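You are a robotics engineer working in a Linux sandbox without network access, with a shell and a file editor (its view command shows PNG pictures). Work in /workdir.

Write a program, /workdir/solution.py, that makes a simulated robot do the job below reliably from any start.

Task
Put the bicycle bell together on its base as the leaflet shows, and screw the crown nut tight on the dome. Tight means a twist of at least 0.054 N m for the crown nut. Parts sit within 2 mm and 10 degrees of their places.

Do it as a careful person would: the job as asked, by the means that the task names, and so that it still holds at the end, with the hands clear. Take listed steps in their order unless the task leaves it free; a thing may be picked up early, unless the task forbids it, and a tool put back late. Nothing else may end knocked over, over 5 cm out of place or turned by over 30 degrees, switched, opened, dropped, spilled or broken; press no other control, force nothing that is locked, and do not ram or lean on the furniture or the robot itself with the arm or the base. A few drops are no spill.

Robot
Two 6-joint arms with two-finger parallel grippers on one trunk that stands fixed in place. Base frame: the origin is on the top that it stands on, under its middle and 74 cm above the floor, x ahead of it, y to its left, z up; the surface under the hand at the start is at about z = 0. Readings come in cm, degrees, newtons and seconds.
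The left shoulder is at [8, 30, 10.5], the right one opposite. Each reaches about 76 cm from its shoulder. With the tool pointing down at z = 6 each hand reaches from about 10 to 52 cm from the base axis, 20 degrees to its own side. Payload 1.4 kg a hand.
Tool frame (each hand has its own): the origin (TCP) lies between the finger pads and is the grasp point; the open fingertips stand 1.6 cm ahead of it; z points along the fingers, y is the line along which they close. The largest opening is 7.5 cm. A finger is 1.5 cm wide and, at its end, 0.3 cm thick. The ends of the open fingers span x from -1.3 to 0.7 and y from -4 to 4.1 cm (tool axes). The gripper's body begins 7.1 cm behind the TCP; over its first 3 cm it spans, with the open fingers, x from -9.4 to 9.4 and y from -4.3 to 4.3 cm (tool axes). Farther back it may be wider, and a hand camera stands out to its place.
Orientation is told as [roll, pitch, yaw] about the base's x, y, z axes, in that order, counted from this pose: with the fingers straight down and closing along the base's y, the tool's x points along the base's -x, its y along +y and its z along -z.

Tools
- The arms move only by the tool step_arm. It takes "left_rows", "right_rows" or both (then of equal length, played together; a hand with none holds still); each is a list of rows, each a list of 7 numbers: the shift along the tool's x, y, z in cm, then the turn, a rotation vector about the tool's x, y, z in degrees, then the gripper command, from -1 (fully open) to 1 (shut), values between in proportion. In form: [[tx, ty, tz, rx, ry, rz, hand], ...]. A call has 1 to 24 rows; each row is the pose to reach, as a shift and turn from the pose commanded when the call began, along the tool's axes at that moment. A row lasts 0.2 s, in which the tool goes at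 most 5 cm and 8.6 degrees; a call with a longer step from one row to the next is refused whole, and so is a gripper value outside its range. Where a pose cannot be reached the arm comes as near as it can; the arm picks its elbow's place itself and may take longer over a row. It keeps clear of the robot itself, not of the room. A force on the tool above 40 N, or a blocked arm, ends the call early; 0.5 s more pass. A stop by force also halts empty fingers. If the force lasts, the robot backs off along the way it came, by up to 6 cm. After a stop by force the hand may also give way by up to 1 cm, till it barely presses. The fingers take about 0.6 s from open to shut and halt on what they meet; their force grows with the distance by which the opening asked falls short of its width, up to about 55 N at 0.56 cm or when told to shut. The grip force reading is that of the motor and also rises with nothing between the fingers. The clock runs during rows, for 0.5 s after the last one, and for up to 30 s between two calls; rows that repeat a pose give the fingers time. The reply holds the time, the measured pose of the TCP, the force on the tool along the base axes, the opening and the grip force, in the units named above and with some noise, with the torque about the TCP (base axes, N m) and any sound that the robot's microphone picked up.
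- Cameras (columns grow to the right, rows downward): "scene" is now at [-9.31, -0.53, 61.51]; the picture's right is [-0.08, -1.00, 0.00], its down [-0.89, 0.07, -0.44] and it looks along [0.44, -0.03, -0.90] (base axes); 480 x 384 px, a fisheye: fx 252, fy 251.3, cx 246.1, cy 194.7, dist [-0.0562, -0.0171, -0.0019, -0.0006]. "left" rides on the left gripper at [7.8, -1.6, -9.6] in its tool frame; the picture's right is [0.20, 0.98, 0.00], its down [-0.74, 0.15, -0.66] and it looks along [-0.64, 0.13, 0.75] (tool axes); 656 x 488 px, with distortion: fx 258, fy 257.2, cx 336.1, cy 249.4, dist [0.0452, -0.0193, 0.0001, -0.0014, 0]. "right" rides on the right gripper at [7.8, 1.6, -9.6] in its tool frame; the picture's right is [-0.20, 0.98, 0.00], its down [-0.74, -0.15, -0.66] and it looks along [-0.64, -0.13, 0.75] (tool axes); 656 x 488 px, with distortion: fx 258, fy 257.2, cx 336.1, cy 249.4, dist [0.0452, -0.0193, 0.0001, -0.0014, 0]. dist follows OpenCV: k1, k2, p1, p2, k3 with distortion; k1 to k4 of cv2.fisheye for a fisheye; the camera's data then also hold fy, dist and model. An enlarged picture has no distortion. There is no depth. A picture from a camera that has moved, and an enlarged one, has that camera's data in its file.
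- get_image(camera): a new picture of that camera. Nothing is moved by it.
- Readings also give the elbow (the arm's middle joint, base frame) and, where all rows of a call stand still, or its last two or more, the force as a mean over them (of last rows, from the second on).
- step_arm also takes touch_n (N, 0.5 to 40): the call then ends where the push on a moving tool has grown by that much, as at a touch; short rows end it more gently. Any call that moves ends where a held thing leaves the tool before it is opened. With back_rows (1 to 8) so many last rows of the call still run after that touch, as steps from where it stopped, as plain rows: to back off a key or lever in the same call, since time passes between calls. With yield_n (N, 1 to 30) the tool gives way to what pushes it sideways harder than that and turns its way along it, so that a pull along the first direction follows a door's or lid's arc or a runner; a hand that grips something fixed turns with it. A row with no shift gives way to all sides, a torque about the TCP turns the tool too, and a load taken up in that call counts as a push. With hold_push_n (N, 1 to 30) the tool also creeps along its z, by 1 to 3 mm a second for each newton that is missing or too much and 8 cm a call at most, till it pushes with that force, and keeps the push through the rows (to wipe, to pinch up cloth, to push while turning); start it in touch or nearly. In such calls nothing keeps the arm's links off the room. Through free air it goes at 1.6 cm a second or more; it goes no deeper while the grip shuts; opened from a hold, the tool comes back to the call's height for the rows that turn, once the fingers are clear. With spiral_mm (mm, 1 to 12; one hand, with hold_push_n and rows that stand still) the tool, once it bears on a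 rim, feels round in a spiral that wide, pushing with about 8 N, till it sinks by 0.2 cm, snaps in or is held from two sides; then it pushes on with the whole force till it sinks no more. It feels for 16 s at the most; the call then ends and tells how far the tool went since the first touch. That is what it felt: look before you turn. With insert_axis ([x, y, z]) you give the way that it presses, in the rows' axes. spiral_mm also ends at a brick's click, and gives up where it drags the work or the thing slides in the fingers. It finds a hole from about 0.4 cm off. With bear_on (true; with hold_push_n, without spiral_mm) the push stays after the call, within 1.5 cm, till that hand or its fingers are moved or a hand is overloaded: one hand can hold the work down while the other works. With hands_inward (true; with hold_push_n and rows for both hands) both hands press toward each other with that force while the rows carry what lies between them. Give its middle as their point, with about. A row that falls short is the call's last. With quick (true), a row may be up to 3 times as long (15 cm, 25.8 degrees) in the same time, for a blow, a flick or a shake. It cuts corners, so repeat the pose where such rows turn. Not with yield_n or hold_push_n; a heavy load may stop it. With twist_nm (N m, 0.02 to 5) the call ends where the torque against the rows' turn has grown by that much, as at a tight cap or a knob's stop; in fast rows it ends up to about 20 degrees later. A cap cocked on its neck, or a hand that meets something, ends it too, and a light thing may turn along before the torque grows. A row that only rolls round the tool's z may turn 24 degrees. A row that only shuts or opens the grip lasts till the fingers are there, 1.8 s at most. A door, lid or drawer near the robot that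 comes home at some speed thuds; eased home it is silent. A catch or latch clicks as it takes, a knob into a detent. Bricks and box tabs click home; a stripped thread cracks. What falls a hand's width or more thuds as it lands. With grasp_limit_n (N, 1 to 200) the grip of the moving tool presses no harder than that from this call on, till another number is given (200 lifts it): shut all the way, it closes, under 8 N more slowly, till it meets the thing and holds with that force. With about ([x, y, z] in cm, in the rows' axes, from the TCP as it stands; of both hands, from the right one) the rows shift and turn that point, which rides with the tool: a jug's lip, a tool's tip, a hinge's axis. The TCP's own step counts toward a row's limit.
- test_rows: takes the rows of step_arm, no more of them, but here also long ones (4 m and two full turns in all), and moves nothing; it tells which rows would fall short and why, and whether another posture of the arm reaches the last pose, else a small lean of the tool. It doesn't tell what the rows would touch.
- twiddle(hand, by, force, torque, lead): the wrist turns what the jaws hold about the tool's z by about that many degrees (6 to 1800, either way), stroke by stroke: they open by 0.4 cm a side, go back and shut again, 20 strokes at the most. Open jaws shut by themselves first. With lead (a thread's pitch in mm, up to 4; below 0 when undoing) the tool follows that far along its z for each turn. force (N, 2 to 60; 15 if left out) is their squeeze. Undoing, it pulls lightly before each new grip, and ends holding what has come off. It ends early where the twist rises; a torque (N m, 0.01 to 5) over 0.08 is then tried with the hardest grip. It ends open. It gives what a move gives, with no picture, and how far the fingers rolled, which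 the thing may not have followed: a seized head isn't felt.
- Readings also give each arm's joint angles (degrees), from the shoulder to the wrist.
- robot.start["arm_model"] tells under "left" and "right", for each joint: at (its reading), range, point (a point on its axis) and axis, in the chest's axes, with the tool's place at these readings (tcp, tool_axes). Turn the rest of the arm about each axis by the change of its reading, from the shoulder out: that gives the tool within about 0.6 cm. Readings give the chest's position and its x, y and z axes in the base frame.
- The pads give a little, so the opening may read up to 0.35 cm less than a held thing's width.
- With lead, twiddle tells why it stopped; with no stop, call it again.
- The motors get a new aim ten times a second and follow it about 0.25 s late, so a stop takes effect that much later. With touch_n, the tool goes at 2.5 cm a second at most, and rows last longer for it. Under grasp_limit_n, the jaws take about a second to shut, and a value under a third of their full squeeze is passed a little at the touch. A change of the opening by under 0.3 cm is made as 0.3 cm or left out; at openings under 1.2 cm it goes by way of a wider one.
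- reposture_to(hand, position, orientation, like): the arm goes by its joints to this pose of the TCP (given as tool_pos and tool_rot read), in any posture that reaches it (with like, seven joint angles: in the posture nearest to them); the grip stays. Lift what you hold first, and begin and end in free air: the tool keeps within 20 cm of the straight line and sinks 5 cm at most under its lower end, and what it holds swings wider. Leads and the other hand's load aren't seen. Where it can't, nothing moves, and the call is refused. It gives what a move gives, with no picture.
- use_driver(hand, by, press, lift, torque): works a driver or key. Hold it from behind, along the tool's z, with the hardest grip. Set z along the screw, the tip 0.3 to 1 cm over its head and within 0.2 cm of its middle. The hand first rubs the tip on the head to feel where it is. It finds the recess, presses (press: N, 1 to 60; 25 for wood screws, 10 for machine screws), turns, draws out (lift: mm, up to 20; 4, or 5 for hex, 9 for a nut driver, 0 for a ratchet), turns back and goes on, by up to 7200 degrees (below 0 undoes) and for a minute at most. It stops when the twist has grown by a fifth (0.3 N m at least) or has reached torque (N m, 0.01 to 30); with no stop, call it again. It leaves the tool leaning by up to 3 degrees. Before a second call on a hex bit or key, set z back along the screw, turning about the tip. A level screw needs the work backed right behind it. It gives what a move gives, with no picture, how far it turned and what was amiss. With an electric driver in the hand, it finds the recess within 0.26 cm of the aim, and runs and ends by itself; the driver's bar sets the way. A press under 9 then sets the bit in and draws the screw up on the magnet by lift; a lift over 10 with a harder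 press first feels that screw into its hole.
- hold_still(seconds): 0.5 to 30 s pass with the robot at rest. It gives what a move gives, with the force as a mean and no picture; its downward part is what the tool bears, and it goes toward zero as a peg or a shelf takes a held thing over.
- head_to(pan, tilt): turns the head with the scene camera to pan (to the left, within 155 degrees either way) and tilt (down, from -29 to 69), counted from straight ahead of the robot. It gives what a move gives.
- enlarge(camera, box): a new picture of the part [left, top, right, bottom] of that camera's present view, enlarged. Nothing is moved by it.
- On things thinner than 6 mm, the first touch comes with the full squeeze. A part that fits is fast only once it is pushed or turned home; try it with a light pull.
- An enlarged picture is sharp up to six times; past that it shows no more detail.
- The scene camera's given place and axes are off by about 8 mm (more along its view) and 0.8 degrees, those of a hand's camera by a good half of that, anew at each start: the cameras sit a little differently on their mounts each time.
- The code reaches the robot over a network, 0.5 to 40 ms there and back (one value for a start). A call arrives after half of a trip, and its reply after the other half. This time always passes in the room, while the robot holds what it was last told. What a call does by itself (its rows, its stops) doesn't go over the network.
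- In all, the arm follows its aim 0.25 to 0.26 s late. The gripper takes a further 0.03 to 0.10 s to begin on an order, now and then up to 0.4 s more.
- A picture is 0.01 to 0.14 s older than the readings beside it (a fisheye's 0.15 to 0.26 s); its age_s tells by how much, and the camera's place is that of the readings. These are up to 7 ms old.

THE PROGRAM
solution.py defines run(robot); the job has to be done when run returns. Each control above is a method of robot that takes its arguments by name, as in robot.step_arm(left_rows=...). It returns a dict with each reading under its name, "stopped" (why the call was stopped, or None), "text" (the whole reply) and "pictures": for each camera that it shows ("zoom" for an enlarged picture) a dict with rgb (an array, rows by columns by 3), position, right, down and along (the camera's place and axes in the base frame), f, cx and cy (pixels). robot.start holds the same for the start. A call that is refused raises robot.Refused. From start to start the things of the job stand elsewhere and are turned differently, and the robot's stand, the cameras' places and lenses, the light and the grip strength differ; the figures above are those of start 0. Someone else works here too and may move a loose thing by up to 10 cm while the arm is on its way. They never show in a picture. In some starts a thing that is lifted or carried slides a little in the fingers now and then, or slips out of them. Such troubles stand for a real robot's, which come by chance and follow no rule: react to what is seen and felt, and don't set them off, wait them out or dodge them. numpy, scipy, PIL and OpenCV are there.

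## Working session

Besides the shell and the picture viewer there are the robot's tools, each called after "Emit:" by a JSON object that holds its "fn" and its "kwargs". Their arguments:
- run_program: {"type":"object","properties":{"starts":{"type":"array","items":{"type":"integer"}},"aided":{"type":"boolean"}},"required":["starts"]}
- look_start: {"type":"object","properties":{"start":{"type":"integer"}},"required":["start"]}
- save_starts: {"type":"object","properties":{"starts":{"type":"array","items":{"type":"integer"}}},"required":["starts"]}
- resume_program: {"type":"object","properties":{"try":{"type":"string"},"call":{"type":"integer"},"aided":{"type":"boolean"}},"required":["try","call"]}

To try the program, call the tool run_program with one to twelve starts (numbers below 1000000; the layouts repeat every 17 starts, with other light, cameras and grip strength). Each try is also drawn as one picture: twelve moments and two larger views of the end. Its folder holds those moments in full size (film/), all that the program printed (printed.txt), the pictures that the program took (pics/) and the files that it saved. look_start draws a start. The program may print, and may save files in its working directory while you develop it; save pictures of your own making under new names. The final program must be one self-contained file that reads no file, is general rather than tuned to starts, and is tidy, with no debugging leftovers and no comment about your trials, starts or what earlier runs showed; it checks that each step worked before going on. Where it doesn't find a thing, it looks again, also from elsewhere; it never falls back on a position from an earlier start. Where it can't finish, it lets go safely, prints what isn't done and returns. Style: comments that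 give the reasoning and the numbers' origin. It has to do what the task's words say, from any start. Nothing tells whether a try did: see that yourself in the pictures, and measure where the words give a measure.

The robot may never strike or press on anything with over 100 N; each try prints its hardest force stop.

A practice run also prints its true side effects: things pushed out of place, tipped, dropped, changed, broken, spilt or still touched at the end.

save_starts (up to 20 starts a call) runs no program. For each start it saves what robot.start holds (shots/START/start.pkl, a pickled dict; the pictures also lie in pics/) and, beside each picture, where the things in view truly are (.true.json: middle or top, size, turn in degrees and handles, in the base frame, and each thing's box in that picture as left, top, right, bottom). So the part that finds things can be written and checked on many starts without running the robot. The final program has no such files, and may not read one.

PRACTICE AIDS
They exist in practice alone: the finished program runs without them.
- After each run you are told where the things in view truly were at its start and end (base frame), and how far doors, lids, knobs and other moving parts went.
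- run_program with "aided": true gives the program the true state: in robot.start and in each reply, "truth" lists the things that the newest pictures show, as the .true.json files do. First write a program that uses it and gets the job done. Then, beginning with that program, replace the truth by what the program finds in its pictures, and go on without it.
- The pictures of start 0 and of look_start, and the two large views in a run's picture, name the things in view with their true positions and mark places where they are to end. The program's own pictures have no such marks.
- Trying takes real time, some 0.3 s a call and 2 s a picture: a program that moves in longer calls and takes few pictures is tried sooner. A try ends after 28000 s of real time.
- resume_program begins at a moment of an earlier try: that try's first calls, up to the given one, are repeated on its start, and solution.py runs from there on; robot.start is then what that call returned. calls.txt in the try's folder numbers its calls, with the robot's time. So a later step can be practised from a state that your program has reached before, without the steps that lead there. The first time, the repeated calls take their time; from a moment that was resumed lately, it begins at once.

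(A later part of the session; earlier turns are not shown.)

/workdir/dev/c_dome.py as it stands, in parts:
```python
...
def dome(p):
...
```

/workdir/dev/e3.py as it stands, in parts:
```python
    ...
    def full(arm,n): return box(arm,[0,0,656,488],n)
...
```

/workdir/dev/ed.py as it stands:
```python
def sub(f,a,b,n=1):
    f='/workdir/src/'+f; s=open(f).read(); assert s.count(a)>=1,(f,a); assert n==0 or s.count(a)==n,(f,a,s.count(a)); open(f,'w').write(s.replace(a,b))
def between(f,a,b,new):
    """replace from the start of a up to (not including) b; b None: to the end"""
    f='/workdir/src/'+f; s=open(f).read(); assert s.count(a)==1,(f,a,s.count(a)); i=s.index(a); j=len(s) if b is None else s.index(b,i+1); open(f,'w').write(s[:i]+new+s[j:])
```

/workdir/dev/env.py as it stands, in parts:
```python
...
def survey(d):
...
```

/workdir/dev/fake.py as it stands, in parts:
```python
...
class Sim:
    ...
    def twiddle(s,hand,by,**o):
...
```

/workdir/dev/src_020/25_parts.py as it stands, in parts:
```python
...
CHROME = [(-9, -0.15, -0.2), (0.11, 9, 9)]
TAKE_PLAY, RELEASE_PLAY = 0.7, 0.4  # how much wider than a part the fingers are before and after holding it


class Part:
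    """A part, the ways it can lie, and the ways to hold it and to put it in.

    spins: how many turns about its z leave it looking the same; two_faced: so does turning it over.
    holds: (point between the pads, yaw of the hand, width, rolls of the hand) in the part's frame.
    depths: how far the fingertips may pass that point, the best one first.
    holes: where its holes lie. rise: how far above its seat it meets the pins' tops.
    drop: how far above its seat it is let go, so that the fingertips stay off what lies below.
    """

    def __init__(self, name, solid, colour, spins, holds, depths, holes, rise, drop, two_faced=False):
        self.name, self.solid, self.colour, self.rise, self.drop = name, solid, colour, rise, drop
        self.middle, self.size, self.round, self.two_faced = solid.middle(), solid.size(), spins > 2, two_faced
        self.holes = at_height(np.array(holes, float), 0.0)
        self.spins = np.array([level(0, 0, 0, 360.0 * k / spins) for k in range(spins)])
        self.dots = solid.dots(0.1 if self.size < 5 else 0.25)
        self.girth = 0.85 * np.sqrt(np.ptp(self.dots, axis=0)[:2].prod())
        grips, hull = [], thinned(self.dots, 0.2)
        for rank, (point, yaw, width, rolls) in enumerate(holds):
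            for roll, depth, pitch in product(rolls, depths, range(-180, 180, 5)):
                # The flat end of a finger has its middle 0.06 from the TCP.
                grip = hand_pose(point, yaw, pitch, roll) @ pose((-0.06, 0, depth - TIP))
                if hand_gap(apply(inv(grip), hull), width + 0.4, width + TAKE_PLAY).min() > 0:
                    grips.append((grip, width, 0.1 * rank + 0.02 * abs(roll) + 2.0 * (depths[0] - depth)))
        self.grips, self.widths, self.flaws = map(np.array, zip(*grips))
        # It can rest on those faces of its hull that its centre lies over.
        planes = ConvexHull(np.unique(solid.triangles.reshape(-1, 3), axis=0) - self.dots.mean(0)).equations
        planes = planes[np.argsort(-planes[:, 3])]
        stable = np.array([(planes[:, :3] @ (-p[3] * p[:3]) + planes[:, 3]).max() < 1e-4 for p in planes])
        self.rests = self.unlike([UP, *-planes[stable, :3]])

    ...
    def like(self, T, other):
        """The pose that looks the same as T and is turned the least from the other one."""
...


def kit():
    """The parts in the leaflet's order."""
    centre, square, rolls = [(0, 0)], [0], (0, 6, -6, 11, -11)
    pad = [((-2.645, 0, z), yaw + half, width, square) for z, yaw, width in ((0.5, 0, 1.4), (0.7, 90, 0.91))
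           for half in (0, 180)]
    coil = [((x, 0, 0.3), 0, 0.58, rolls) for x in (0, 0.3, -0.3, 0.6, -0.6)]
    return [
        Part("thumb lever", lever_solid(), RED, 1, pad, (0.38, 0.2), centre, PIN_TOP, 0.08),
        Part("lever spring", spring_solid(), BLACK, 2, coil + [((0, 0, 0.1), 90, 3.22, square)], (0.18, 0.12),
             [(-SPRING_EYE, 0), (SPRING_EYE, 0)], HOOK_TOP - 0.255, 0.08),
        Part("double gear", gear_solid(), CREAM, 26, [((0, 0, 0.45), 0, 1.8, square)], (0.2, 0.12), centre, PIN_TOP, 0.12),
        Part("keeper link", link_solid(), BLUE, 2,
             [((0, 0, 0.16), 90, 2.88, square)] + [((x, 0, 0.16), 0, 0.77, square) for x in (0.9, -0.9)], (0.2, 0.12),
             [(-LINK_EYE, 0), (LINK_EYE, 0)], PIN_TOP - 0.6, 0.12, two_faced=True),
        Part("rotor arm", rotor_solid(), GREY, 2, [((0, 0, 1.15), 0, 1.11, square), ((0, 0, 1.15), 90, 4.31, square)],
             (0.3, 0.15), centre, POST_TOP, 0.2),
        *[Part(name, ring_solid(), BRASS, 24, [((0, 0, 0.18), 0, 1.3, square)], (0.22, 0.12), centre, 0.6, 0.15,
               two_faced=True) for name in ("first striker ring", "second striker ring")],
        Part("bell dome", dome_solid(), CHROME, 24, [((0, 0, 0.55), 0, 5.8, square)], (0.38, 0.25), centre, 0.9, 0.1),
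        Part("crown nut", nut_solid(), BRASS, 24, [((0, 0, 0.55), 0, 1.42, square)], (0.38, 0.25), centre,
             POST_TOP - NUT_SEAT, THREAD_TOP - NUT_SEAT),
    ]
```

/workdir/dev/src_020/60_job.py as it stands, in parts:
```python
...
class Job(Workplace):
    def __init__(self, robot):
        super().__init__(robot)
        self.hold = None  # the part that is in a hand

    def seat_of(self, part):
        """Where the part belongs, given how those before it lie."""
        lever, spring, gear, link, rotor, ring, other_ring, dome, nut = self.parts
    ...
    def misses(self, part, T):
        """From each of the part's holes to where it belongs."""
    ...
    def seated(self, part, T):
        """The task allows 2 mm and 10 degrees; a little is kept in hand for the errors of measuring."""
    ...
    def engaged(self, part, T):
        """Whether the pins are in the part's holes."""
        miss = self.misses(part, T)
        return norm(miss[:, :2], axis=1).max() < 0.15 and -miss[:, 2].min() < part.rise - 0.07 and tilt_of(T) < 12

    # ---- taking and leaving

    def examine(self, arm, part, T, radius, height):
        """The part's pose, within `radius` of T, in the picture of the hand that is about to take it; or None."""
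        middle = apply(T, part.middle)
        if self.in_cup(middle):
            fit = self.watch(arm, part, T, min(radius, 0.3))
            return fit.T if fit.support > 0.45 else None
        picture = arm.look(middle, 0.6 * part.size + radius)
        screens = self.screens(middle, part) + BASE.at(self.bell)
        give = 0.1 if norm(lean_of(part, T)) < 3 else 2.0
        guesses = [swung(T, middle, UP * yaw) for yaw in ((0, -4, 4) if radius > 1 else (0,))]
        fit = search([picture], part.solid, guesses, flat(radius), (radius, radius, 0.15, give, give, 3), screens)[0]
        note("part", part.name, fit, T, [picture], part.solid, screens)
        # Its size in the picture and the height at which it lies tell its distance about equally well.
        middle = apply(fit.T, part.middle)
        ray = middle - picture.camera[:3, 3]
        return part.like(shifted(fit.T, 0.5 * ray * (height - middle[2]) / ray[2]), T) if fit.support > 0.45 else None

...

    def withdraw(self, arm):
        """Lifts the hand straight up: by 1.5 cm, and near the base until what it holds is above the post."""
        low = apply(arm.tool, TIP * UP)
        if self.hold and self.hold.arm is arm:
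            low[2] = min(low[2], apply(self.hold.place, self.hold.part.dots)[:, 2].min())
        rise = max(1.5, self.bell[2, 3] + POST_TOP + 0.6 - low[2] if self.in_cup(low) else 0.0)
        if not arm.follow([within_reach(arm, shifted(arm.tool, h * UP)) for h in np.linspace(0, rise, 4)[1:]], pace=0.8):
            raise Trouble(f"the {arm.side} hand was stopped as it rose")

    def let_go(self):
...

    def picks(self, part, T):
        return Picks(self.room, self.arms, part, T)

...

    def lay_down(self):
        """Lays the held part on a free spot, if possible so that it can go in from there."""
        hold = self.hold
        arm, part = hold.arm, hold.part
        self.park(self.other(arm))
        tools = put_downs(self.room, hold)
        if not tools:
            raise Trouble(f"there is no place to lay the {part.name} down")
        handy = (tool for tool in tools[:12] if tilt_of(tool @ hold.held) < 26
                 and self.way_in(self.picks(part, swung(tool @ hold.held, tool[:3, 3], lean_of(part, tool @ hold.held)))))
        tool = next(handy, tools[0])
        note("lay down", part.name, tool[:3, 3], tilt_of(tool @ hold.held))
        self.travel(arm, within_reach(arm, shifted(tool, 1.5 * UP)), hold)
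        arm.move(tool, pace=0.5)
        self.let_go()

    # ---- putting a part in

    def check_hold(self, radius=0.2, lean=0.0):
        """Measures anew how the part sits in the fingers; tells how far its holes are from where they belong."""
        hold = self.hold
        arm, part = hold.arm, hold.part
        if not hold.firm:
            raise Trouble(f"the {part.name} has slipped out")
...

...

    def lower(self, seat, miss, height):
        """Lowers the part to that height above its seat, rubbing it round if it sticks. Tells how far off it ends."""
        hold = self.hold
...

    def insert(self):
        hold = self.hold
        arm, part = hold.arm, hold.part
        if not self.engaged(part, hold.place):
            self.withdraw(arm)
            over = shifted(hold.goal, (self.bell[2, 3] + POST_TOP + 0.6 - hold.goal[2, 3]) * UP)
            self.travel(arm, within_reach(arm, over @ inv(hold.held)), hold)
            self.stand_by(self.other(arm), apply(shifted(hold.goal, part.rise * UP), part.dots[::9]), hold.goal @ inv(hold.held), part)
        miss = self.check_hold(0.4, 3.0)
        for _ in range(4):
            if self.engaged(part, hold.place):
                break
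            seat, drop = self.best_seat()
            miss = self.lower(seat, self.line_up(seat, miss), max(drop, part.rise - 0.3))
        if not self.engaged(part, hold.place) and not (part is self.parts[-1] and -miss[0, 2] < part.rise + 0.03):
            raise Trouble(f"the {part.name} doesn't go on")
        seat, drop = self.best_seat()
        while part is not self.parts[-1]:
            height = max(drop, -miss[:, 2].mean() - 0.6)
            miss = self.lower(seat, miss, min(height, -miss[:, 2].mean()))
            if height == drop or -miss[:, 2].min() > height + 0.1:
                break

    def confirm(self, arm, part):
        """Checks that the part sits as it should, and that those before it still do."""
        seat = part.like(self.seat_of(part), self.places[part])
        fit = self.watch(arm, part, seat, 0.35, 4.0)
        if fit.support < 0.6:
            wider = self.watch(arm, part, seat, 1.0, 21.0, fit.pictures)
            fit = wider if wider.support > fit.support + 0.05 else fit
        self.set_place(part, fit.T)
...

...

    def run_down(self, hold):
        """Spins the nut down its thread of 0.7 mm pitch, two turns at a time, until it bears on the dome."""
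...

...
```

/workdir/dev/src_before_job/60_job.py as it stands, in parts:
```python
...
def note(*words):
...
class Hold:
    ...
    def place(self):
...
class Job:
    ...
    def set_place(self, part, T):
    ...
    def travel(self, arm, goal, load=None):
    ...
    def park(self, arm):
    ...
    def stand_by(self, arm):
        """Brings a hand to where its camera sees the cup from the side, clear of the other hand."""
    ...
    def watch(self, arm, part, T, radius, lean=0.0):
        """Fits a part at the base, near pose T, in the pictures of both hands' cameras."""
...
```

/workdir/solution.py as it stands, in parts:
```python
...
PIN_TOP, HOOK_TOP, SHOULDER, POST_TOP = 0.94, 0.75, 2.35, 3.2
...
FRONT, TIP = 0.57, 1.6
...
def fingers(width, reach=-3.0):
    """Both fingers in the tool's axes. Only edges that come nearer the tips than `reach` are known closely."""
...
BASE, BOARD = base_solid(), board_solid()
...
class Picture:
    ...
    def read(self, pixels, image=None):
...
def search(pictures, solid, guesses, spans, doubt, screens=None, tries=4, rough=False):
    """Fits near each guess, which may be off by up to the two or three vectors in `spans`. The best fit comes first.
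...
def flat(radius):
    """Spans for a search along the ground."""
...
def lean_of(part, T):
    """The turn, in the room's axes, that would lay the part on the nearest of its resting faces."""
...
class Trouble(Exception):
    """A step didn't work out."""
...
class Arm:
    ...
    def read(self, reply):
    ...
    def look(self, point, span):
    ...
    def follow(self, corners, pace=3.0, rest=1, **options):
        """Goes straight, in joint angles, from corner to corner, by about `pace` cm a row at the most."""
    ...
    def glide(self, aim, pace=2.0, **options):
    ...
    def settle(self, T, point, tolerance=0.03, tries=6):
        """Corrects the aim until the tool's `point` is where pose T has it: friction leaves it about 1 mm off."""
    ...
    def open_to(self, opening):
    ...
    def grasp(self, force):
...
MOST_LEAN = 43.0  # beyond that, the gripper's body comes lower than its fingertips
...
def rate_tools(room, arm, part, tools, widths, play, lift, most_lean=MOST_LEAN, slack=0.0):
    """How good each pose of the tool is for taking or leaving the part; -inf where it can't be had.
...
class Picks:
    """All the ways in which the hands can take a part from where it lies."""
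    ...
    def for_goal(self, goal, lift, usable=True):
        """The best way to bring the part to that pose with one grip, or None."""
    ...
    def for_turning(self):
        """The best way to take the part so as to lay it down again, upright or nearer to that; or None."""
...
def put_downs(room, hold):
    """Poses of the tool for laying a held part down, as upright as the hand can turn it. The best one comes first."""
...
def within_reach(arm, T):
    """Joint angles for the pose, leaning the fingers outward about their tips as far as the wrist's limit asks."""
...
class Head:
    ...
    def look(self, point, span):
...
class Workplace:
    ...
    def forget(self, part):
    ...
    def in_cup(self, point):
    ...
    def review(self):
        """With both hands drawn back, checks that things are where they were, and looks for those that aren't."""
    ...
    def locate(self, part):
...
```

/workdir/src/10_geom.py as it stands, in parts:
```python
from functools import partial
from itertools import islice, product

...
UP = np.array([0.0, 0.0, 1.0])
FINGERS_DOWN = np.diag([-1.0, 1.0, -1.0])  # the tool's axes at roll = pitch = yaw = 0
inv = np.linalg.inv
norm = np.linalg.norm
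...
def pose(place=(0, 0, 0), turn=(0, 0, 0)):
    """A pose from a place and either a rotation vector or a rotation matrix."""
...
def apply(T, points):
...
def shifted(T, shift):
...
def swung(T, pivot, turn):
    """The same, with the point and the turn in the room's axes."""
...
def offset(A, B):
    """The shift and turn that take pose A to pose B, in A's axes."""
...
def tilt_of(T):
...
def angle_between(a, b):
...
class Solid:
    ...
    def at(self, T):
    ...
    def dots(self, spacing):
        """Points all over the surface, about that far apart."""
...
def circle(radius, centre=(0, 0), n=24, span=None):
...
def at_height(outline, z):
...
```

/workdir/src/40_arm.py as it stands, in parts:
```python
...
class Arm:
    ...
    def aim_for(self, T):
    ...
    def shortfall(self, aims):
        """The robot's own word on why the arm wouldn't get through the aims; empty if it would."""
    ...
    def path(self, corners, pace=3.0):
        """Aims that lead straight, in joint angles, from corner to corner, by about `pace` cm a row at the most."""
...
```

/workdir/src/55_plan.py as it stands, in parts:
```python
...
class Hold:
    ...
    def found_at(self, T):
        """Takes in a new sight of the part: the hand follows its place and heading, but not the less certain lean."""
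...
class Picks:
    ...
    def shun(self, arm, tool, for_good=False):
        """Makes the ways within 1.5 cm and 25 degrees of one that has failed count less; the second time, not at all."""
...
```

```bash
cd /workdir && cat > /tmp/e1.py <<'EOF'
exec(open('/workdir/dev/ed.py').read())
J='60_job.py'
sub(J,'''        self.hold = None  # the part that is in a hand
''','''        self.hold = None  # the part that is in a hand
        self.tried = {part: [] for part in self.parts}  # the ways in which each part has been gone for
        self.mishaps = (Trouble, robot.Refused)
''')
sub(J,'''and -miss[:, 2].min() < part.rise - 0.07 and tilt_of(T) < 12
''','''and -miss[:, 2].min() < part.rise - 0.07 and tilt_of(T) < 12 + part.roll
''')
between(J,'    def examine(','    def withdraw(','''    def examine(self, arm, part, T, radius):
        """The part's pose, within `radius` of T, as the hand that is about to take it sees it."""
        middle = apply(T, part.middle)
        if self.in_cup(middle):
            fit = self.watch(arm, part, T, min(radius, 0.3))
        else:
            picture = arm.look(middle, 0.6 * part.size + radius)
            screens = self.screens(middle, part) + BASE.at(self.bell)

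            def fitted(turns, give):
                guesses = [swung(T, middle, turn) for turn in turns]
                return search([picture], part.solid, guesses, flat(radius), (radius, radius, 0.3, give, give, 3), screens)[0]

            leans = norm(lean_of(part, T)) > 3
            fit = fitted(np.outer((0, -4, 4) if radius > 1 else (0,), UP), 2.0 if leans else 0.1)
            if leans or fit.support < 0.7:
                other = fitted(at_height(np.r_[circle(6, n=6), circle(12, n=6)], 0), 5.0)
                fit = other if other.support > fit.support + 0.03 else fit
            note("part", part.name, fit, T, [picture], part.solid, screens)
        if fit.support < 0.5:
            raise Trouble(f"the {part.name} isn't where it was seen")
        return part.like(fit.T, T)

    def reach_for(self, hold, height):
        """Brings the open fingers around the part, from that height, looking after each step."""
        arm, part = hold.arm, hold.part
        for step in range(9):
            arm.settle(shifted(hold.tool, height * UP), TIP * UP, 0.04 + 0.1 * height)
            hold.found_at(self.examine(arm, part, hold.start, 0.6))
            self.set_place(part, hold.start)
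            miss = apply(hold.tool, TIP * UP) - apply(arm.tool, TIP * UP)
            if height == 0 and norm(miss) < 0.09 + 0.02 * step:
                return
            if norm(miss[:2]) < 0.2:
                height = 0.0
        raise Trouble(f"the fingers don't get around the {part.name}")

    def way_in(self, picks):
        """The best hold with which the part goes straight from where it lies to its seat, or None."""
        part = picks.part
        # The nut has to be held along its axis, to be turned by the wrist.
        usable = part.grips[:, 2, 2] < -0.999 if part is self.parts[-1] else True
        return picks.for_goal(shifted(self.seat_of(part), part.drop * UP), part.rise - part.drop + 0.3, usable)

    def choose(self, part, T):
        """The best hold for the part. Only where there is no other may the fingers come close to things, or brush them."""
        for play, slack in ((TAKE_PLAY, 0.0), (0.4, 0.08), (0.4, 0.25)):
            picks = Picks(self.room, self.arms, part, T, play, slack)
            for way in self.tried[part]:
                picks.shun(*way)
            hold = self.way_in(picks) or picks.for_turning()
            if hold:
                note("PLAN", part.name, hold, slack)
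                return hold
        self.tried[part].clear()
        raise Trouble(f"no hand can take the {part.name} as it lies")

    def approach(self, part, T):
        """Brings a hand to 3 cm above its hold on the part, and gives that hold."""
        for _ in range(4):
            hold = self.choose(part, T)
            arm = hold.arm
            try:
                self.park(self.other(arm))
                arm.open_to(hold.width + hold.play)
                self.travel(arm, within_reach(arm, shifted(hold.tool, 3 * UP)))
                reached = not arm.shortfall([arm.aim_for(hold.tool)])
            except NoWay:
                reached = False
            self.tried[part].append((arm, hold.tool, not reached))
            if reached:
                return hold
        raise Trouble(f"no hand gets to the {part.name}")

    def take(self, hold):
        arm, part = hold.arm, hold.part
        if self.in_cup(hold.start[:3, 3]):
            self.stand_by(self.other(arm), apply(hold.start, part.dots[::9]), hold.tool, part)
        hold.found_at(self.examine(arm, part, hold.start, 1.5))
        self.reach_for(hold, 1.0)
        planned, hold.held = hold.held, inv(arm.tool) @ hold.start
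        # The fingers bring the part to their middle as they shut.
        hold.held[1, 3] += (apply(planned, part.middle) - apply(hold.held, part.middle))[1]
        arm.grasp(CARRY_FORCE)
        note("grasped", arm.width, hold.width, offset(planned, inv(arm.tool) @ hold.start))
        if not hold.firm:
            raise Trouble(f"the fingers missed the {part.name}")
        self.hold = hold

''')
sub(J,'''        if not arm.follow([within_reach(arm, shifted(arm.tool, h * UP)) for h in np.linspace(0, rise, 4)[1:]], pace=0.8):
            raise Trouble(f"the {arm.side} hand was stopped as it rose")
''','''        arm.play(arm.path([within_reach(arm, shifted(arm.tool, h * UP)) for h in np.linspace(0, rise, 4)[1:]], pace=0.8))
''')
between(J,'    def picks(self, part, T):','    # ---- putting a part in','''    def lay_down(self):
        """Lays the held part on a free spot, if possible so that it can go in from there; else back where it was."""
        hold = self.hold
        arm, part = hold.arm, hold.part
        self.park(self.other(arm))
        tools = put_downs(self.room, hold)

        def handy(tool):
            T = tool @ hold.held
            return tilt_of(T) < 26 and self.way_in(Picks(self.room, self.arms, part, swung(T, T[:3, 3], lean_of(part, T))))

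        for tool in chain(filter(handy, tools[:12]), tools[:12:3], [shifted(hold.tool, 0.1 * UP)]):
            try:
                self.travel(arm, within_reach(arm, shifted(tool, 1.5 * UP)), hold)
            except NoWay:
                continue
            note("lay down", part.name, tool[:3, 3], tilt_of(tool @ hold.held))
            arm.settle(tool, TIP * UP, 0.1, pace=0.5)
            self.let_go()
            return
        raise Trouble(f"there is no place to lay the {part.name} down")

''')
between(J,'    def check_hold(','    def lower(','''    def check_hold(self, first=False):
        """Measures anew how the part sits in the fingers; tells how far its holes are from where they belong."""
        hold = self.hold
        arm, part = hold.arm, hold.part
        if not hold.firm:
            raise Trouble(f"the {part.name} has slipped")
        fit = self.watch(arm, part, hold.place, *((0.4, 3.0) if first else (0.2, 0.0)))
        if first or fit.support < 0.62:
            # It may have slid in the fingers.
            wider = self.watch(arm, part, hold.place, 1.0, 28.0, fit.pictures)
            fit = wider if wider.support > fit.support + 0.05 else fit
        if fit.support < 0.42:
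            raise Trouble(f"the {part.name} isn't in the fingers as it was")
        note("   at", self.misses(part, fit.T).mean(0), tilt_of(fit.T), "in hand", offset(hold.place, fit.T), "lag", arm.reading[:3, 3] - arm.aim[:3, 3], arm.force, arm.width)
        hold.held = inv(arm.tool) @ fit.T
        return self.misses(part, fit.T)

    def best_seat(self):
        """The pose at its seat that suits the part as it is now held, and how far above that it is let go; or None."""
        hold = self.hold
        arm, part = hold.arm, hold.part
        seat = part.like(self.seat_of(part), hold.place)
        yaws = range(-45, 46, 15) if part.round and not self.engaged(part, hold.place) else [0]
        rolls = np.unique(np.linspace(-part.roll, part.roll, 5))
        seats = np.array([seat @ pose(turn=(roll, 0, yaw)) for roll, yaw in product(rolls, yaws)])
        costs = np.array([0.05 * norm(offset(hold.place, T)[3:]) + 0.08 * tilt_of(T) for T in seats])
        # Let go with the pins 0.2 cm into its holes, it still slides home.
        drops = np.arange(part.drop, max(part.rise - 0.2, part.drop + 0.01), 0.12)
        for slack in (0.03, 0.15):
            merits = np.array([rate_tools(self.room, arm, part, shifted(seats, drop * UP) @ inv(hold.held),
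                                          np.full(len(seats), hold.width), RELEASE_PLAY, part.rise - drop + 0.3,
                                          MOST_LEAN + 10, slack) - costs - 1.5 * drop for drop in drops])
            if merits.max() > -np.inf:
                i, k = np.unravel_index(merits.argmax(), merits.shape)
                note("best seat", slack, drops[i], offset(seat, seats[k])[3:], norm(offset(hold.place, seats[k])[3:]))
                return seats[k], drops[i]
        return None

    def line_up(self, seat, miss):
        """Brings the part's holes to just above the pins; it comes down only while it is on course."""
        hold = self.hold
        arm, part = hold.arm, hold.part
        ready = part.rise + 0.12 + 0.006 * tilt_of(seat)
        for step in range(10):
            height, aside = -miss[:, 2].mean(), norm(miss[:, :2], axis=1).max()
            if height < ready + 0.2 and aside < 0.04 + 0.006 * step and angle_between(hold.place[:3, 2], seat[:3, 2]) < 2:
                break
            height = max(ready, height - (1.8 if aside < 0.3 else 0.0))
            tool = shifted(seat, height * UP) @ inv(hold.held)
            arm.settle(tool, apply(hold.held, part.holes.mean(0)), 0.025 + 0.1 * (height - ready))
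            miss = self.check_hold()
        return miss

''')
between(J,'    def insert(self):','    def confirm(','''    def insert(self):
        """Brings the held part onto its pins, and down them as far as the fingers have room."""
        hold = self.hold
        arm, part = hold.arm, hold.part
        is_nut = part is self.parts[-1]
        if not self.engaged(part, hold.place):
            self.withdraw(arm)
            over = shifted(hold.goal, (self.bell[2, 3] + POST_TOP + 0.6 - hold.goal[2, 3]) * UP)
            self.travel(arm, within_reach(arm, over @ inv(hold.held)), hold)
            targets = apply(shifted(hold.goal, part.rise * UP), part.dots[::9])
            self.stand_by(self.other(arm), targets, hold.goal @ inv(hold.held), part, 220.0 if is_nut else 20.0)
        miss = self.check_hold(first=True)
        for _ in range(4):
            if self.engaged(part, hold.place):
                break
            seat, drop = self.best_seat() or (None, None)
            if seat is None:
                raise Trouble(f"the {part.name} can't go in as it is held")
            miss = self.lower(seat, self.line_up(seat, miss), max(drop, part.rise - 0.3))
        # The nut meets the thread as soon as it is over the post's tip.
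        if not self.engaged(part, hold.place) and not (is_nut and -miss[0, 2] < part.rise + 0.03):
            raise Trouble(f"the {part.name} doesn't go on")
        seat, drop = self.best_seat() or (None, None)
        while seat is not None and not is_nut:
            height = max(drop, -miss[:, 2].mean() - 0.6)
            miss = self.lower(seat, miss, min(height, -miss[:, 2].mean()))
            if height == drop or -miss[:, 2].min() > height + 0.1:
                break

''')
between(J,'    def run_down(',None,'''    def reach_for_nut(self, hold, height):
        """Centres the open fingers, at the roll that they have, on the nut, which stands that far above its seat."""
        hold.held = pose((0.06, 0, TIP + 0.25), FINGERS_DOWN)
        hold.start = hold.part.like(shifted(self.seat_of(hold.part), height * UP), hold.place)
        self.reach_for(hold, 0.0)

    def run_down(self, hold):
        """Spins the nut down its thread of 0.7 mm pitch, two turns at a time, until it bears on the dome."""
        arm, nut = hold.arm, hold.part
        height, idle = -self.misses(nut, hold.place)[0, 2], 0
        while idle < 3:
            reply = self.robot.twiddle(hand=arm.side, by=720, force=25, torque=0.08, lead=0.7)
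            self.hold = None  # From the first stroke on it sits on the post, and the fingers end open.
            arm.read(reply)
            arm.aim, arm.opening = arm.reading, arm.width
            fit = self.watch(arm, nut, shifted(self.seat_of(nut), max(height - 0.1, 0) * UP), 0.3, 4.0)
            before, height = height, -self.misses(nut, fit.T)[0, 2]
            note("twiddled", reply["text"][reply["text"].find("fingers rolled"):].replace("\\n", "; "), "height", height, arm.angles[5], arm.width)
            if fit.support < 0.5 or not self.engaged(nut, fit.T):
                raise Trouble("the nut doesn't take the thread")
            if height < 0.06 and reply["stopped"]:
                return
            idle = idle + 1 if height > before - 0.03 else 0
            self.reach_for_nut(hold, height)
        if height > 0.1:
            raise Trouble("the nut doesn't go further down")

    def tighten(self, hold):
        """Turns the nut by small steps until the wrist feels clearly more than the 0.054 N m that are asked for."""
        arm, roll = hold.arm, pose(turn=6 * UP)
        for force in (38, 38, 55, 55):
            self.reach_for_nut(hold, 0.0)
            # The wrist needs 70 degrees of room to roll on. Its own friction is felt with the fingers still open.
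            back = max(6.0, arm.angles[5] + 75 - arm.chain.limits[5, 1])
            arm.glide(arm.aim @ pose(turn=-back * UP))
            self.reach_for_nut(hold, 0.0)
            arm.glide(arm.aim @ roll)
            friction = self.twist(arm)
            arm.grasp(force)
            if not hold.firm:
                raise Trouble("the fingers missed the nut")
            for _ in range(10):
                arm.glide(arm.aim @ roll, pace=1.0)
                twist = self.twist(arm) - friction
                note("twist", force, twist, friction, arm.angles[5])
                if twist > 0.072:
                    break
            arm.open_to(hold.width + TAKE_PLAY)
            if twist > 0.072:
                return twist
        raise Trouble("the nut doesn't come tight")

    # ---- all of it

    def fit(self, part):
        """One attempt to bring the part to its seat, or at least to where it can go in from."""
        self.review()
        T = self.locate(part)
        if self.seated(part, T) and part is not self.parts[-1]:
            self.fitted.append(part)
            return
        hold = self.approach(part, T)
        self.take(hold)
        if hold.goal is None:
            self.withdraw(hold.arm)
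            self.lay_down()
            return
        self.insert()
        if part is self.parts[-1]:
            self.run_down(hold)
            print(f"The crown nut is tight: the wrist felt {self.tighten(hold):.2f} N m.")
            self.withdraw(hold.arm)
        else:
            self.let_go()
        self.confirm(hold.arm, part)

    def recover(self):
        """Frees the hands after a mishap: a part that is still held is laid down, and the hands rise."""
        hold = self.hold
        if hold:
            # If the part has slipped out, the fingers now shut on nothing.
            hold.arm.grasp(CARRY_FORCE)
            hold.width = hold.arm.width + 0.1
            if hold.width < 0.2:
                self.hold = None
                self.forget(hold.part)
            elif self.engaged(hold.part, hold.place):
                self.let_go()
            else:
                self.withdraw(hold.arm)
                self.lay_down()
        for arm in self.arms:
            if arm.opening == 0:
                arm.open_to(arm.width + RELEASE_PLAY)
            if arm.tool[2, 3] < self.bell[2, 3] + POST_TOP + 2.5:
                self.withdraw(arm)

    def persist(self, step):
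        """Tries a step up to three times; tells whether it worked."""
        for _ in range(3):
            try:
                step()
                return True
            except self.mishaps as trouble:
                print(f"Then: {trouble}.")
        return False

    def assemble(self):
        attempts = dict.fromkeys(self.parts, 0)
        while len(self.fitted) < len(self.parts):
            part = next(part for part in self.parts if part not in self.fitted)
            attempts[part] += 1
            if attempts[part] > 9:
                raise Trouble(f"the {part.name} can't be put in")
            try:
                self.fit(part)
            except self.mishaps as trouble:
                print(f"At the {part.name}: {trouble}.")
                note("TROUBLE", part.name, trouble)
                if isinstance(trouble, Lost):
                    attempts[part] += 4  # A search of the whole table is made twice at the most.
                if not self.persist(self.recover) and self.hold:
                    raise Trouble(f"the {part.name} can't be laid down") from None

    def finish(self):
        """Leaves the hands empty and clear of the bell, as far as they get."""
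        self.persist(self.recover)
        for arm in self.arms:
            self.persist(partial(self.park, arm))


def run(robot):
    job = Job(robot)
    try:
        job.survey()
        job.assemble()
        print("The bell is put together.")
    except job.mishaps as trouble:
        missing = ", ".join(part.name for part in job.parts if part not in job.fitted)
        print(f"Not done, as {trouble}. Not in place: {missing}.")
    finally:
        # Until the leaflet has been found, the hands haven't moved.
        if job.leaflet is not None:
            job.finish()
''')
sub('10_geom.py','from itertools import islice, product','from itertools import chain, islice, product')
P='25_parts.py'
sub(P,'''TAKE_PLAY, RELEASE_PLAY = 0.7, 0.4  # how much wider than a part the fingers are before and after holding it
''','''TAKE_PLAY, RELEASE_PLAY = 0.7, 0.4  # how much wider than a part the fingers are before and after holding it
CARRY_FORCE = 20  # N: ample for parts of a few grams, and a third of the full squeeze
''')
sub(P,'''    drop: how far above its seat it is let go, so that the fingertips stay off what lies below.
''','''    drop: how far above its seat it is let go, so that the fingertips stay off what lies below.
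    roll: by how many degrees it may be rolled about its x and still go onto its pins.
''')
sub(P,'''holes, rise, drop, two_faced=False):
        self.name, self.solid, self.colour, self.rise, self.drop = name, solid, colour, rise, drop
''','''holes, rise, drop, two_faced=False, roll=0.0):
        self.name, self.solid, self.colour, self.rise, self.drop, self.roll = name, solid, colour, rise, drop, roll
''')
sub(P,'HOOK_TOP - 0.255, 0.08),','HOOK_TOP - 0.255, 0.08, roll=16.0),')
EOF
python3 /tmp/e1.py && dev/build.sh x3 && python3 -m pyflakes solution.py 2>/dev/null | head; cat dev/fake.py; cat dev/g3.py; cat dev/env.py
```

```text
2350 solution.py
# a crude stand-in for the simulator, to shake out logic and planning faults
exec(open('/workdir/dev/env.py').read())
def render(items,cam,f,c,size,rng):
    w,h=size; V=inv(cam); zb=np.full(w*h,0.,np.float32); ids=np.full(w*h,-1); tri=np.concatenate([t for t,_ in items]); col=np.concatenate([np.broadcast_to(k,(len(t),3)) for t,k in items])
    n=unit(np.cross(tri[:,1]-tri[:,0],tri[:,2]-tri[:,0])); col=col*(.55+.5*np.clip(n@unit(np.array([-.4,.3,.85])),-.3,1))[:,None]
    t=apply(V,tri); keep=((np.cross(t[:,1],t[:,2])*t[:,0]).sum(1)<-1e-9)&(t[...,2].min(1)>1); t,col=t[keep],col[keep]
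    p=(t[...,:2]/t[...,2:]*f+c); lo=np.maximum(np.ceil(p.min(1)),0).astype(int); hi=np.minimum(np.floor(p.max(1)),(w-1,h-1)).astype(int); ok=(hi>=lo).all(1); t,col,p,lo,hi=[a[ok] for a in(t,col,p,lo,hi)]
    # scanlines
    rows=hi[:,1]-lo[:,1]+1; k=np.repeat(np.arange(len(t)),rows); y=lo[k,1]+np.arange(len(k))-np.repeat(np.cumsum(rows)-rows,rows)
    a=p[k]; b=np.roll(a,-1,1); dy=b[...,1]-a[...,1]; s=(y[:,None]-a[...,1])/np.where(np.abs(dy)<1e-9,1e-9,dy); x=a[...,0]+s*(b[...,0]-a[...,0]); v=(s>=0)&(s<=1)
    x0=np.maximum(np.ceil(np.where(v,x,1e9).min(1)),0); x1=np.minimum(np.floor(np.where(v,x,-1e9).max(1)),w-1); m=x1>=x0; k,y,x0,x1=k[m],y[m],x0[m].astype(int),x1[m].astype(int)
    cnt=x1-x0+1; j=np.repeat(np.arange(len(k)),cnt); X=x0[j]+np.arange(len(j))-np.repeat(np.cumsum(cnt)-cnt,cnt); K=k[j]; Y=y[j]
    N=np.cross(t[:,1]-t[:,0],t[:,2]-t[:,0]); N/=(N*t[:,0]).sum(1)[:,None]; iz=(N[K,0]*(X-c[0])/f+N[K,1]*(Y-c[1])/f+N[K,2]).astype(np.float32); I=Y*w+X
    np.maximum.at(zb,I,iz); m=iz>=zb[I]; ids[I[m]]=K[m]
    im=np.r_[col,[[105,80,62]]][ids].reshape(h,w,3).astype(np.float32)
    return np.clip(cv2.GaussianBlur(im,(0,0),.9)+rng.normal(0,2,(h,w,1)),0,255).astype(np.uint8)
COL=[(190,45,35),(35,33,30),(235,225,200),(60,90,170),(62,64,68),(215,170,50),(215,170,50),(175,185,200),(200,150,40)]
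def marks(solid):
    e=solid.ends[(solid.normals[:,0]==solid.normals[:,1]).all(1)]; nz=solid.normals[(solid.normals[:,0]==solid.normals[:,1]).all(1)][:,0,2]; out=[]
    for k in range(0,len(e),24):
        r=e[k:k+24]+UP*nz[k]*.004; t=np.concatenate([np.broadcast_to(r[:,0].mean(0),(24,1,3)),r],1); out.append(t if nz[k]>0 else t[:,::-1])
    return np.concatenate(out) if out else np.zeros((0,3,3))
class Sim:
    class Refused(Exception): pass
    def __init__(s,st,seed=0,slips=(),backlash=0.,moves=()):
        s.start=pickle.load(open(f'/workdir/shots/{st}/start.pkl','rb')); s.rng=np.random.default_rng(seed); s.parts=kit(); s.calls=0; s.slips=dict(slips); s.moves=dict(moves); s.backlash=backlash
        TR={}
        for d in SURVEY:
            if int(d.split('start')[1])%17==st: TR.update(pickle.load(open(d+'/survey.pkl','rb'))[1])
        for c in('scene','left','right'):
            for x in json.load(open(f'/workdir/shots/{st}/pics/000_{c}.true.json'))['things']: TR.setdefault(x['name'],x)
        b=TR['bell base']['centre']; s.W=level(b[0],b[1],7.2); s.room=Room(); s.room.board=s.room.bell=s.W; L=TR['bell leaflet']; s.L=level(*L['centre'][:2],0,L['yaw']+90)@level(-9.65,0,0)
        s.T=true_poses(TR,s.W)
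        for k,p in enumerate(s.parts):
            if s.T[k] is None: s.T[k]=s.W@level(7,1,-6.3,30); print('made up',p.name)
            if k in(1,4,7,8):
                if k==8 and st==13: s.T[k]=swung(s.T[k],apply(s.T[k],p.middle),(90,0,0))
                s.T[k]=s.fall(p,s.T[k])
        s.A={}; s.held={}; s.marks=[marks(p.solid) for p in s.parts]; s.seated=set(); s.roll=0; s.worst={}
        for side in('left','right'):
            a=Arm(s,side); a.state=s.rng.normal(0,1,24)*a.SPREAD*.6*np.r_[np.ones(6),np.zeros(18)]; a.link=a.angles.copy(); a.mount=a.mount@pose(s.rng.normal(0,.2,3),s.rng.normal(0,.3,3)); s.A[side]=a
        s.herr=pose(s.rng.normal(0,.5,3),s.rng.normal(0,.45,3)); s.head=s.start['pictures']['scene']; s.log=print
        s.static={'base':apply(s.W,BASE.dots(.15)),'leaflet':apply(s.L,LEAFLET.dots(1.)),'mast':MAST.dots(1.)}
    def fall(s,p,T):
        c=apply(T,p.middle); T=swung(T,c,lean_of(p,T)); cm=apply(T,p.dots.mean(0))
        turns=np.array([(*t,0) for l in range(1,37,2) for t in circle(l,n=36)]+[(0,0,0)]); d=(apply(T,p.dots[::2])-cm)@Rotation.from_rotvec(-turns,degrees=True).as_matrix()
        hs=(s.room.bearer(d+cm)-d[...,2]).max(1); k=hs.argmin(); return shifted(swung(T,cm,turns[k]),UP*(hs[k]-cm[2]))
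    def tool(s,side): a=s.A[side]; return a.poses_at(a.link)[0]
    def reply(s,stopped=None,text=''):
        r=dict(stopped=stopped,text=text); s.calls+=1
        for side,a in s.A.items():
            r[side+'_tool_pos']=a.reading[:3,3].round(2); r[side+'_tool_rot']=Rotation.from_matrix(a.reading[:3,:3]@FINGERS_DOWN).as_euler('xyz',degrees=True).round(1)
            r[side+'_gripper_width']=a.width; r[side+'_ft_force']=np.zeros(3); r[side+'_ft_torque']=np.array([0,0,.15 if s.held.get(side,(0,))[0]==8 and 8 in s.seated else .02])
        for k in [k for k,(n,d) in s.moves.items() if s.calls>=n]:
            s.T[k]=s.fall(s.parts[k],shifted(s.T[k],s.moves.pop(k)[1])); s.log('SIM moved',k)
        return r
    def seat(s,k):
        J=type('J',(),dict(parts=s.parts,bell=s.W,places=dict(zip(s.parts,s.T))))(); return Job.seat_of(J,s.parts[k])
    def step_arm(s,left_rows=None,right_rows=None,**o):
        side='left' if left_rows else 'right'; rows=np.array(left_rows or right_rows); a=s.A[side]; base=a.aim; prev=base; assert len(rows)<=24
        for r in rows:
            T=base@pose(r[:3],r[3:6]); d=offset(prev,T); prev=T
            if norm(d[:3])>5 or norm(d[3:])>8.6: raise s.Refused(f'step too long {d}')
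        text=''
        for r in rows:
            T=base@pose(r[:3],r[3:6]); ang=a.chain.inverse(T)[0]
            if a.chain.leeway(ang)<0: text='out of reach'; s.log('SIM out of reach',ang); break
            a.aim=T; a.angles=ang+s.rng.normal(0,.02,6); a.reading=a.chain.forward(a.angles)[0][0]; gap=np.r_[s.backlash,0,0,0,0,0]/2; a.link=np.clip(a.link,a.angles-gap,a.angles+gap)
            tool=s.tool(side); want=(1-r[6])*3.75
            if side in s.held:
                k,H=s.held[side]
                if not(k==8 and s.engaged8()): s.T[k]=tool@H
                if want>a.width+.1: del s.held[side]; s.release(k)
                elif k in s.slips and s.T[k][2,3]>6 and s.slips[k]:
                    how=s.slips[k].pop(0); p=s.parts[k]; del s.held[side]; a.width=0.; a.aim=a.reading
                    while True:
                        spot=apply(s.W,(s.rng.uniform(-14,8),s.rng.uniform(-20,20),-6))
                        if norm(spot-s.W[:3,3]+UP*6)>8 and all(norm(spot[:2]-X[:2,3])>5 for X in s.T): break
                    s.T[k]=s.fall(p,shifted(p.lying(p.rests[how%len(p.rests)],[s.rng.uniform(0,360)])[0],spot)) if how>=0 else s.W@level(0,0,.62)@level(.3,1.2,0,40)
                    s.log('SIM slip',p.name,s.T[k][:3,3],tilt_of(s.T[k])); return s.reply('slipped','the thing left the hand')
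            if side not in s.held:
                if want<a.width:
                    for k,p in enumerate(s.parts):
                        d=apply(inv(tool)@s.T[k],p.dots); m=(d[:,2]<TIP)&(d[:,0]<FRONT)&(d[:,0]>np.interp(d[:,2],FINGER[:,0],FINGER[:,1]))&(np.abs(d[:,1])<a.width/2+.05)&(d[:,2]>-3)
                        if m.sum()>2 and want<np.ptp(d[m,1]) and (k==8 or 8 not in s.seated) and (k==8 or not s.engaged8()):
                            y=(d[m,1].max()+d[m,1].min())/2; H=shifted(inv(tool)@s.T[k],(0,-y,0)); s.held[side]=(k,H); want=np.ptp(d[m,1])-.08
                            if k!=8: s.seated.discard(k)
                            break
                a.width=want
            things=dict(s.static,**{p.name:apply(T,p.dots[::2]) for k,(p,T) in enumerate(zip(s.parts,s.T)) if s.held.get(side,(-1,))[0]!=k}); o_=s.A['left' if side=='right' else 'right']
            things['other']=apply(s.tool(o_.side),BODYDOTS)
            for n,d in things.items():
                d=d[norm(d-tool[:3,3],axis=1)<23]; g=hand_gap(apply(inv(tool),d),a.width,a.width).min(initial=9)
                if g<-.08 and g<s.worst.get((side,n,s.calls//8),0): s.worst[side,n,s.calls//8]=g
            g=s.room.headroom(tool[None],a.width)[0]
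            if g<-.05: s.worst[side,'floor',s.calls//8]=g
        return s.reply(None,text)
    def engaged8(s): d=offset(s.seat(8),s.T[8]); return norm(d[:2])<.15 and d[2]<.45
    def release(s,k):
        p=s.parts[k]; S=p.like(min([s.seat(j) for j in ((5,6) if k in(5,6) else (k,))],key=lambda X:norm(X[:3,3]-s.T[k][:3,3])),s.T[k]); m=apply(S,p.holes)-apply(s.T[k],p.holes)
        if k==8 and s.engaged8(): return
        if norm(m[:,:2],axis=1).max()<.12 and -m[:,2].min()<p.rise: s.T[k]=S@level(0,0,0,yaw_of(inv(S)@s.T[k])*(len(p.holes)==1)); s.seated.add(k); s.log('SIM seated',p.name,m.round(2).tolist(),'call',s.calls)
        else:
            h=apply(s.T[k],p.dots)[:,2].min(); t=tilt_of(s.T[k]); s.T[k]=s.fall(p,s.T[k] if norm(m[0,:2])>6 else shifted(s.T[k],(-9,0,0))); s.log('SIM released',p.name,f'from {h-apply(s.T[k],p.dots)[:,2].min():.1f} tilt {t:.0f} -> {tilt_of(s.T[k]):.0f}')
    def twiddle(s,hand,by,**o):
        a=s.A[hand]; s.held.pop(hand,None); d=offset(s.seat(8),s.T[8]); z=max(0,d[2]-.14); s.T[8]=shifted(s.seat(8),UP*z); a.width=2.2; a.aim=a.reading
        if z==0: s.seated.add(8)
        return s.reply('twist' if z==0 else None,'fingers rolled: 720')
    def hold_still(s,seconds): return s.reply()
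    def head_to(s,pan,tilt):
        R=rotmat((0,0,pan))@rotmat((0,tilt,0))@np.array([[0,0,1],[-1,0,0],[0,-1,0.]]); s.head=dict(s.head,position=np.array([-8.5,0,61.8]),right=R[:,0],down=R[:,1],along=R[:,2]); return s.reply()
    def get_image(s,camera): return dict(s.reply(),pictures={camera:s.head})
    def enlarge(s,camera,box):
        L=s.head if camera=='scene' else s.start['pictures'][camera]; cam=camera_pose(L)@s.herr if camera=='scene' else s.tool(camera)@s.A[camera].mount
        K=np.array([[L['f'],0,L['cx']],[0,L['fy'],L['cy']],[0,0,1.]]); l,t,r,b=box; pts=np.array([[[l,(t+b)/2],[r,(t+b)/2],[(l+r)/2,t],[(l+r)/2,b]]],float)
        u=(cv2.fisheye.undistortPoints if camera=='scene' else cv2.undistortPoints)(pts,K,L['dist']).reshape(-1,2); size=(480,480) if camera=='scene' else (656,489)
        f=size[0]/(u[1,0]-u[0,0]); c=np.array(size)/2-f*np.array([u[:2,0].mean(),u[2:,1].mean()])
        bt=BASE.triangles; plinth=(bt[...,2].max(1)<-.5)&((bt[...,2].max(1)<-3.5)|((np.abs(np.abs(bt[...,1])-3.6).max(1)<.61)))
        items=[(apply(s.W,bt[plinth]),(55,80,115)),(apply(s.W,bt[~plinth]),(200,205,210)),(apply(s.W,BOARD.triangles[:24]),(190,150,103)),(apply(s.W,BOARD.triangles[24:]),(130,95,60)),(apply(s.L,LEAFLET.triangles),(240,220,190))]
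        for p,T,k,m in zip(s.parts,s.T,COL,s.marks): items+=[(apply(T,p.solid.triangles),k),(apply(T,m),(15,12,10) if k[0]>70 else (120,120,120))]
        for side,a in s.A.items():
            items.append((apply(s.tool(side),fingers(a.width).triangles),(48,45,45)))
            if camera!=side: items.append((a.solid(a.link).triangles[len(fingers(1).triangles):],(60,58,58)))
        return dict(s.reply(),pictures={'zoom':dict(rgb=render(items,cam,f,c,size,s.rng),f=f,cx=c[0],cy=c[1])})
BODYDOTS=(block(BODY_LOW,BODY_HIGH)+fingers(7.5)).dots(1.5)
if __name__=='__main__':
    import ast; st=int(sys.argv[1]); kw=ast.literal_eval(sys.argv[2]) if len(sys.argv)>2 else {}
    d=f'/workdir/fk/{st}{kw.pop("tag","")}'; os.system(f'rm -rf {d}; mkdir -p {d}'); os.chdir(d); exec(open('/workdir/dev/x3.py').read())
    S=Sim(st,**kw); S.log=lambda *a:(log(*a),print(*a) if 'seated' not in a[0] else 0); t0=time.time(); run(S)
    print(st,'seated',sorted(S.seated),'calls',S.calls,'time',round(time.time()-t0),'touch',[(k,round(float(v),2)) for k,v in S.worst.items()])
__name__='x'; exec(open('/workdir/dev/fake.py').read())
def setup(st,fitted=0):
    S=Sim(st); J=Job(S); J.set_bell(S.W); J.room.board=S.W; pegs=BOARD.dots(.25); J.room.clouds['pegs']=apply(S.W,pegs[pegs[:,2]>BOARD_TOP+.1]); J.leaflet=S.L; J.room.clouds['leaflet']=apply(S.L,LEAFLET.dots(1.))
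    for k,(p,T) in enumerate(zip(J.parts,S.T)):
        J.set_place(p,T if k>=fitted else J.seat_of(p))
        if k<fitted: J.fitted.append(p)
    return S,J
def rpy_of(T): return Rotation.from_matrix(T[:3,:3]@FINGERS_DOWN).as_euler('xyz',degrees=True).round(0)
def why(J,part,T):
    room=J.room
    for arm in J.arms:
        tools=((T@part.spins)[None]@part.grips[:,None]).reshape(-1,4,4); w=np.repeat(part.widths,len(part.spins)); k=np.nonzero(angle_between(tools[:,:3,2],-UP)<43)[0]; n0=len(k)
        k=k[room.headroom(tools[k],w[k]+.7)>.03]; n1=len(k)
        if not n1: print(arm.side,n0,n1); continue
        a=arm.angles_for(tools[k]); l=arm.chain.leeway(a); k,a=k[l>2],a[l>2]; n2=len(k)
        if not n2: print(arm.side,n0,n1,n2); continue
        g=room.gaps(tools[k],w[k],w[k]+.7,part.name); ag=room.arm_gaps(arm,a); print(arm.side,n0,n1,n2,'gap',g.max(),'arm',ag.max(),'both',np.minimum(g,ag).max(),rpy_of(tools[k[np.minimum(g,ag).argmax()]]))
if __name__=='x' and len(sys.argv)>1 and sys.argv[1]=='why':
  for st,k in((10,1),(11,1),(16,4)):
    S,J=setup(st,k); p=J.parts[k]; T=J.places[p]; print(st,p.name,T[:3,3],tilt_of(T),rotvec(T),offset(S.W,T)[:3],'dome',J.places[J.parts[7]][:3,3]); why(J,p,T)
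import sys,glob,pickle,json,time,os; sys.path.insert(0,'/workdir')
from mont import mont
for f in sorted(glob.glob('/workdir/src/*.py')): exec(compile(open(f).read(),f,'exec'))
exec(open('/workdir/dev/tools.py').read()); exec(open('/workdir/dev/calib2.py').read())
np.set_printoptions(precision=3,suppress=True,linewidth=170)
def P_(n,camera=None):
    p=load(n)
    if 'dist' in p and p.get('model')!='fisheye':
        K=np.array([[p['f'],0,p['cx']],[0,p['fy'],p['cy']],[0,0,1.]]); p['rgb']=cv2.undistort(p['rgb'],K,np.array(p['dist'],float))
    return Picture(p,camera_pose(p) if camera is None else camera)
class Fake:
    def __init__(s,st): s.start=pickle.load(open(f'/workdir/shots/{st}/start.pkl','rb'))
_small={}
def noted(run,n):
    """pictures of note n of a run, with the cameras as the program had them"""
    cams,name,T,T0=pickle.load(open(f'{run}/n{n:03d}.pkl','rb'))[:4]
    if run not in _small:
        fs=sorted(glob.glob(run+'/pics/*_zoom.png')); _small[run]=(fs,np.array([cv2.resize((cv2.imread(f)/255.)**.7,(40,30),interpolation=cv2.INTER_AREA).ravel() if cv2.imread(f) is not None else 0 for f in fs]))
    fs,S=_small[run]; out=[]
    for k,c in enumerate(cams):
        im=cv2.resize(cv2.imread(f'{run}/n{n:03d}_{k}.jpg')/255.,(40,30),interpolation=cv2.INTER_AREA).ravel()
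        out.append(P_(fs[np.abs(S-im).sum(1).argmin()],c[0]))
    return out,T,T0
SURVEY=sorted(glob.glob('/workdir/runs/019_start*'))
def survey(d):
    out,TR=pickle.load(open(d+'/survey.pkl','rb')); pics=[]
    for n,(kind,data,cam) in enumerate(out):
        data=dict(data,rgb=cv2.imread(f'{d}/s{n:02d}.png')[:,:,::-1]); p=Picture(data,cam); p.kind=kind; p.data=data; pics.append(p)
    st=int(d.split('start')[1])%17
    for c in('scene','left','right'):
        for x in json.load(open(f'/workdir/shots/{st}/pics/000_{c}.true.json'))['things']: TR.setdefault(x['name'],x)
    b=TR['bell base']['centre']; return pics,TR,level(b[0],b[1],7.2)
def true_poses(TR,W):
    def tp(n,z):
        x=TR.get(n); return None if x is None else level(x['centre'][0],x['centre'][1],x['centre'][2]-z,x['yaw'])
    return [W@level(6.5,13.5,-5.5),tp('lever spring',.3),W@level(-1,13.5,-5.7),W@level(-1,8.5,-5.5),tp('rotor arm',.95),W@level(-6.2,-8.5,-5.5),W@level(-6.2,-13.5,-5.5),tp('bell dome',1.07),tp('crown nut',.5)]
```

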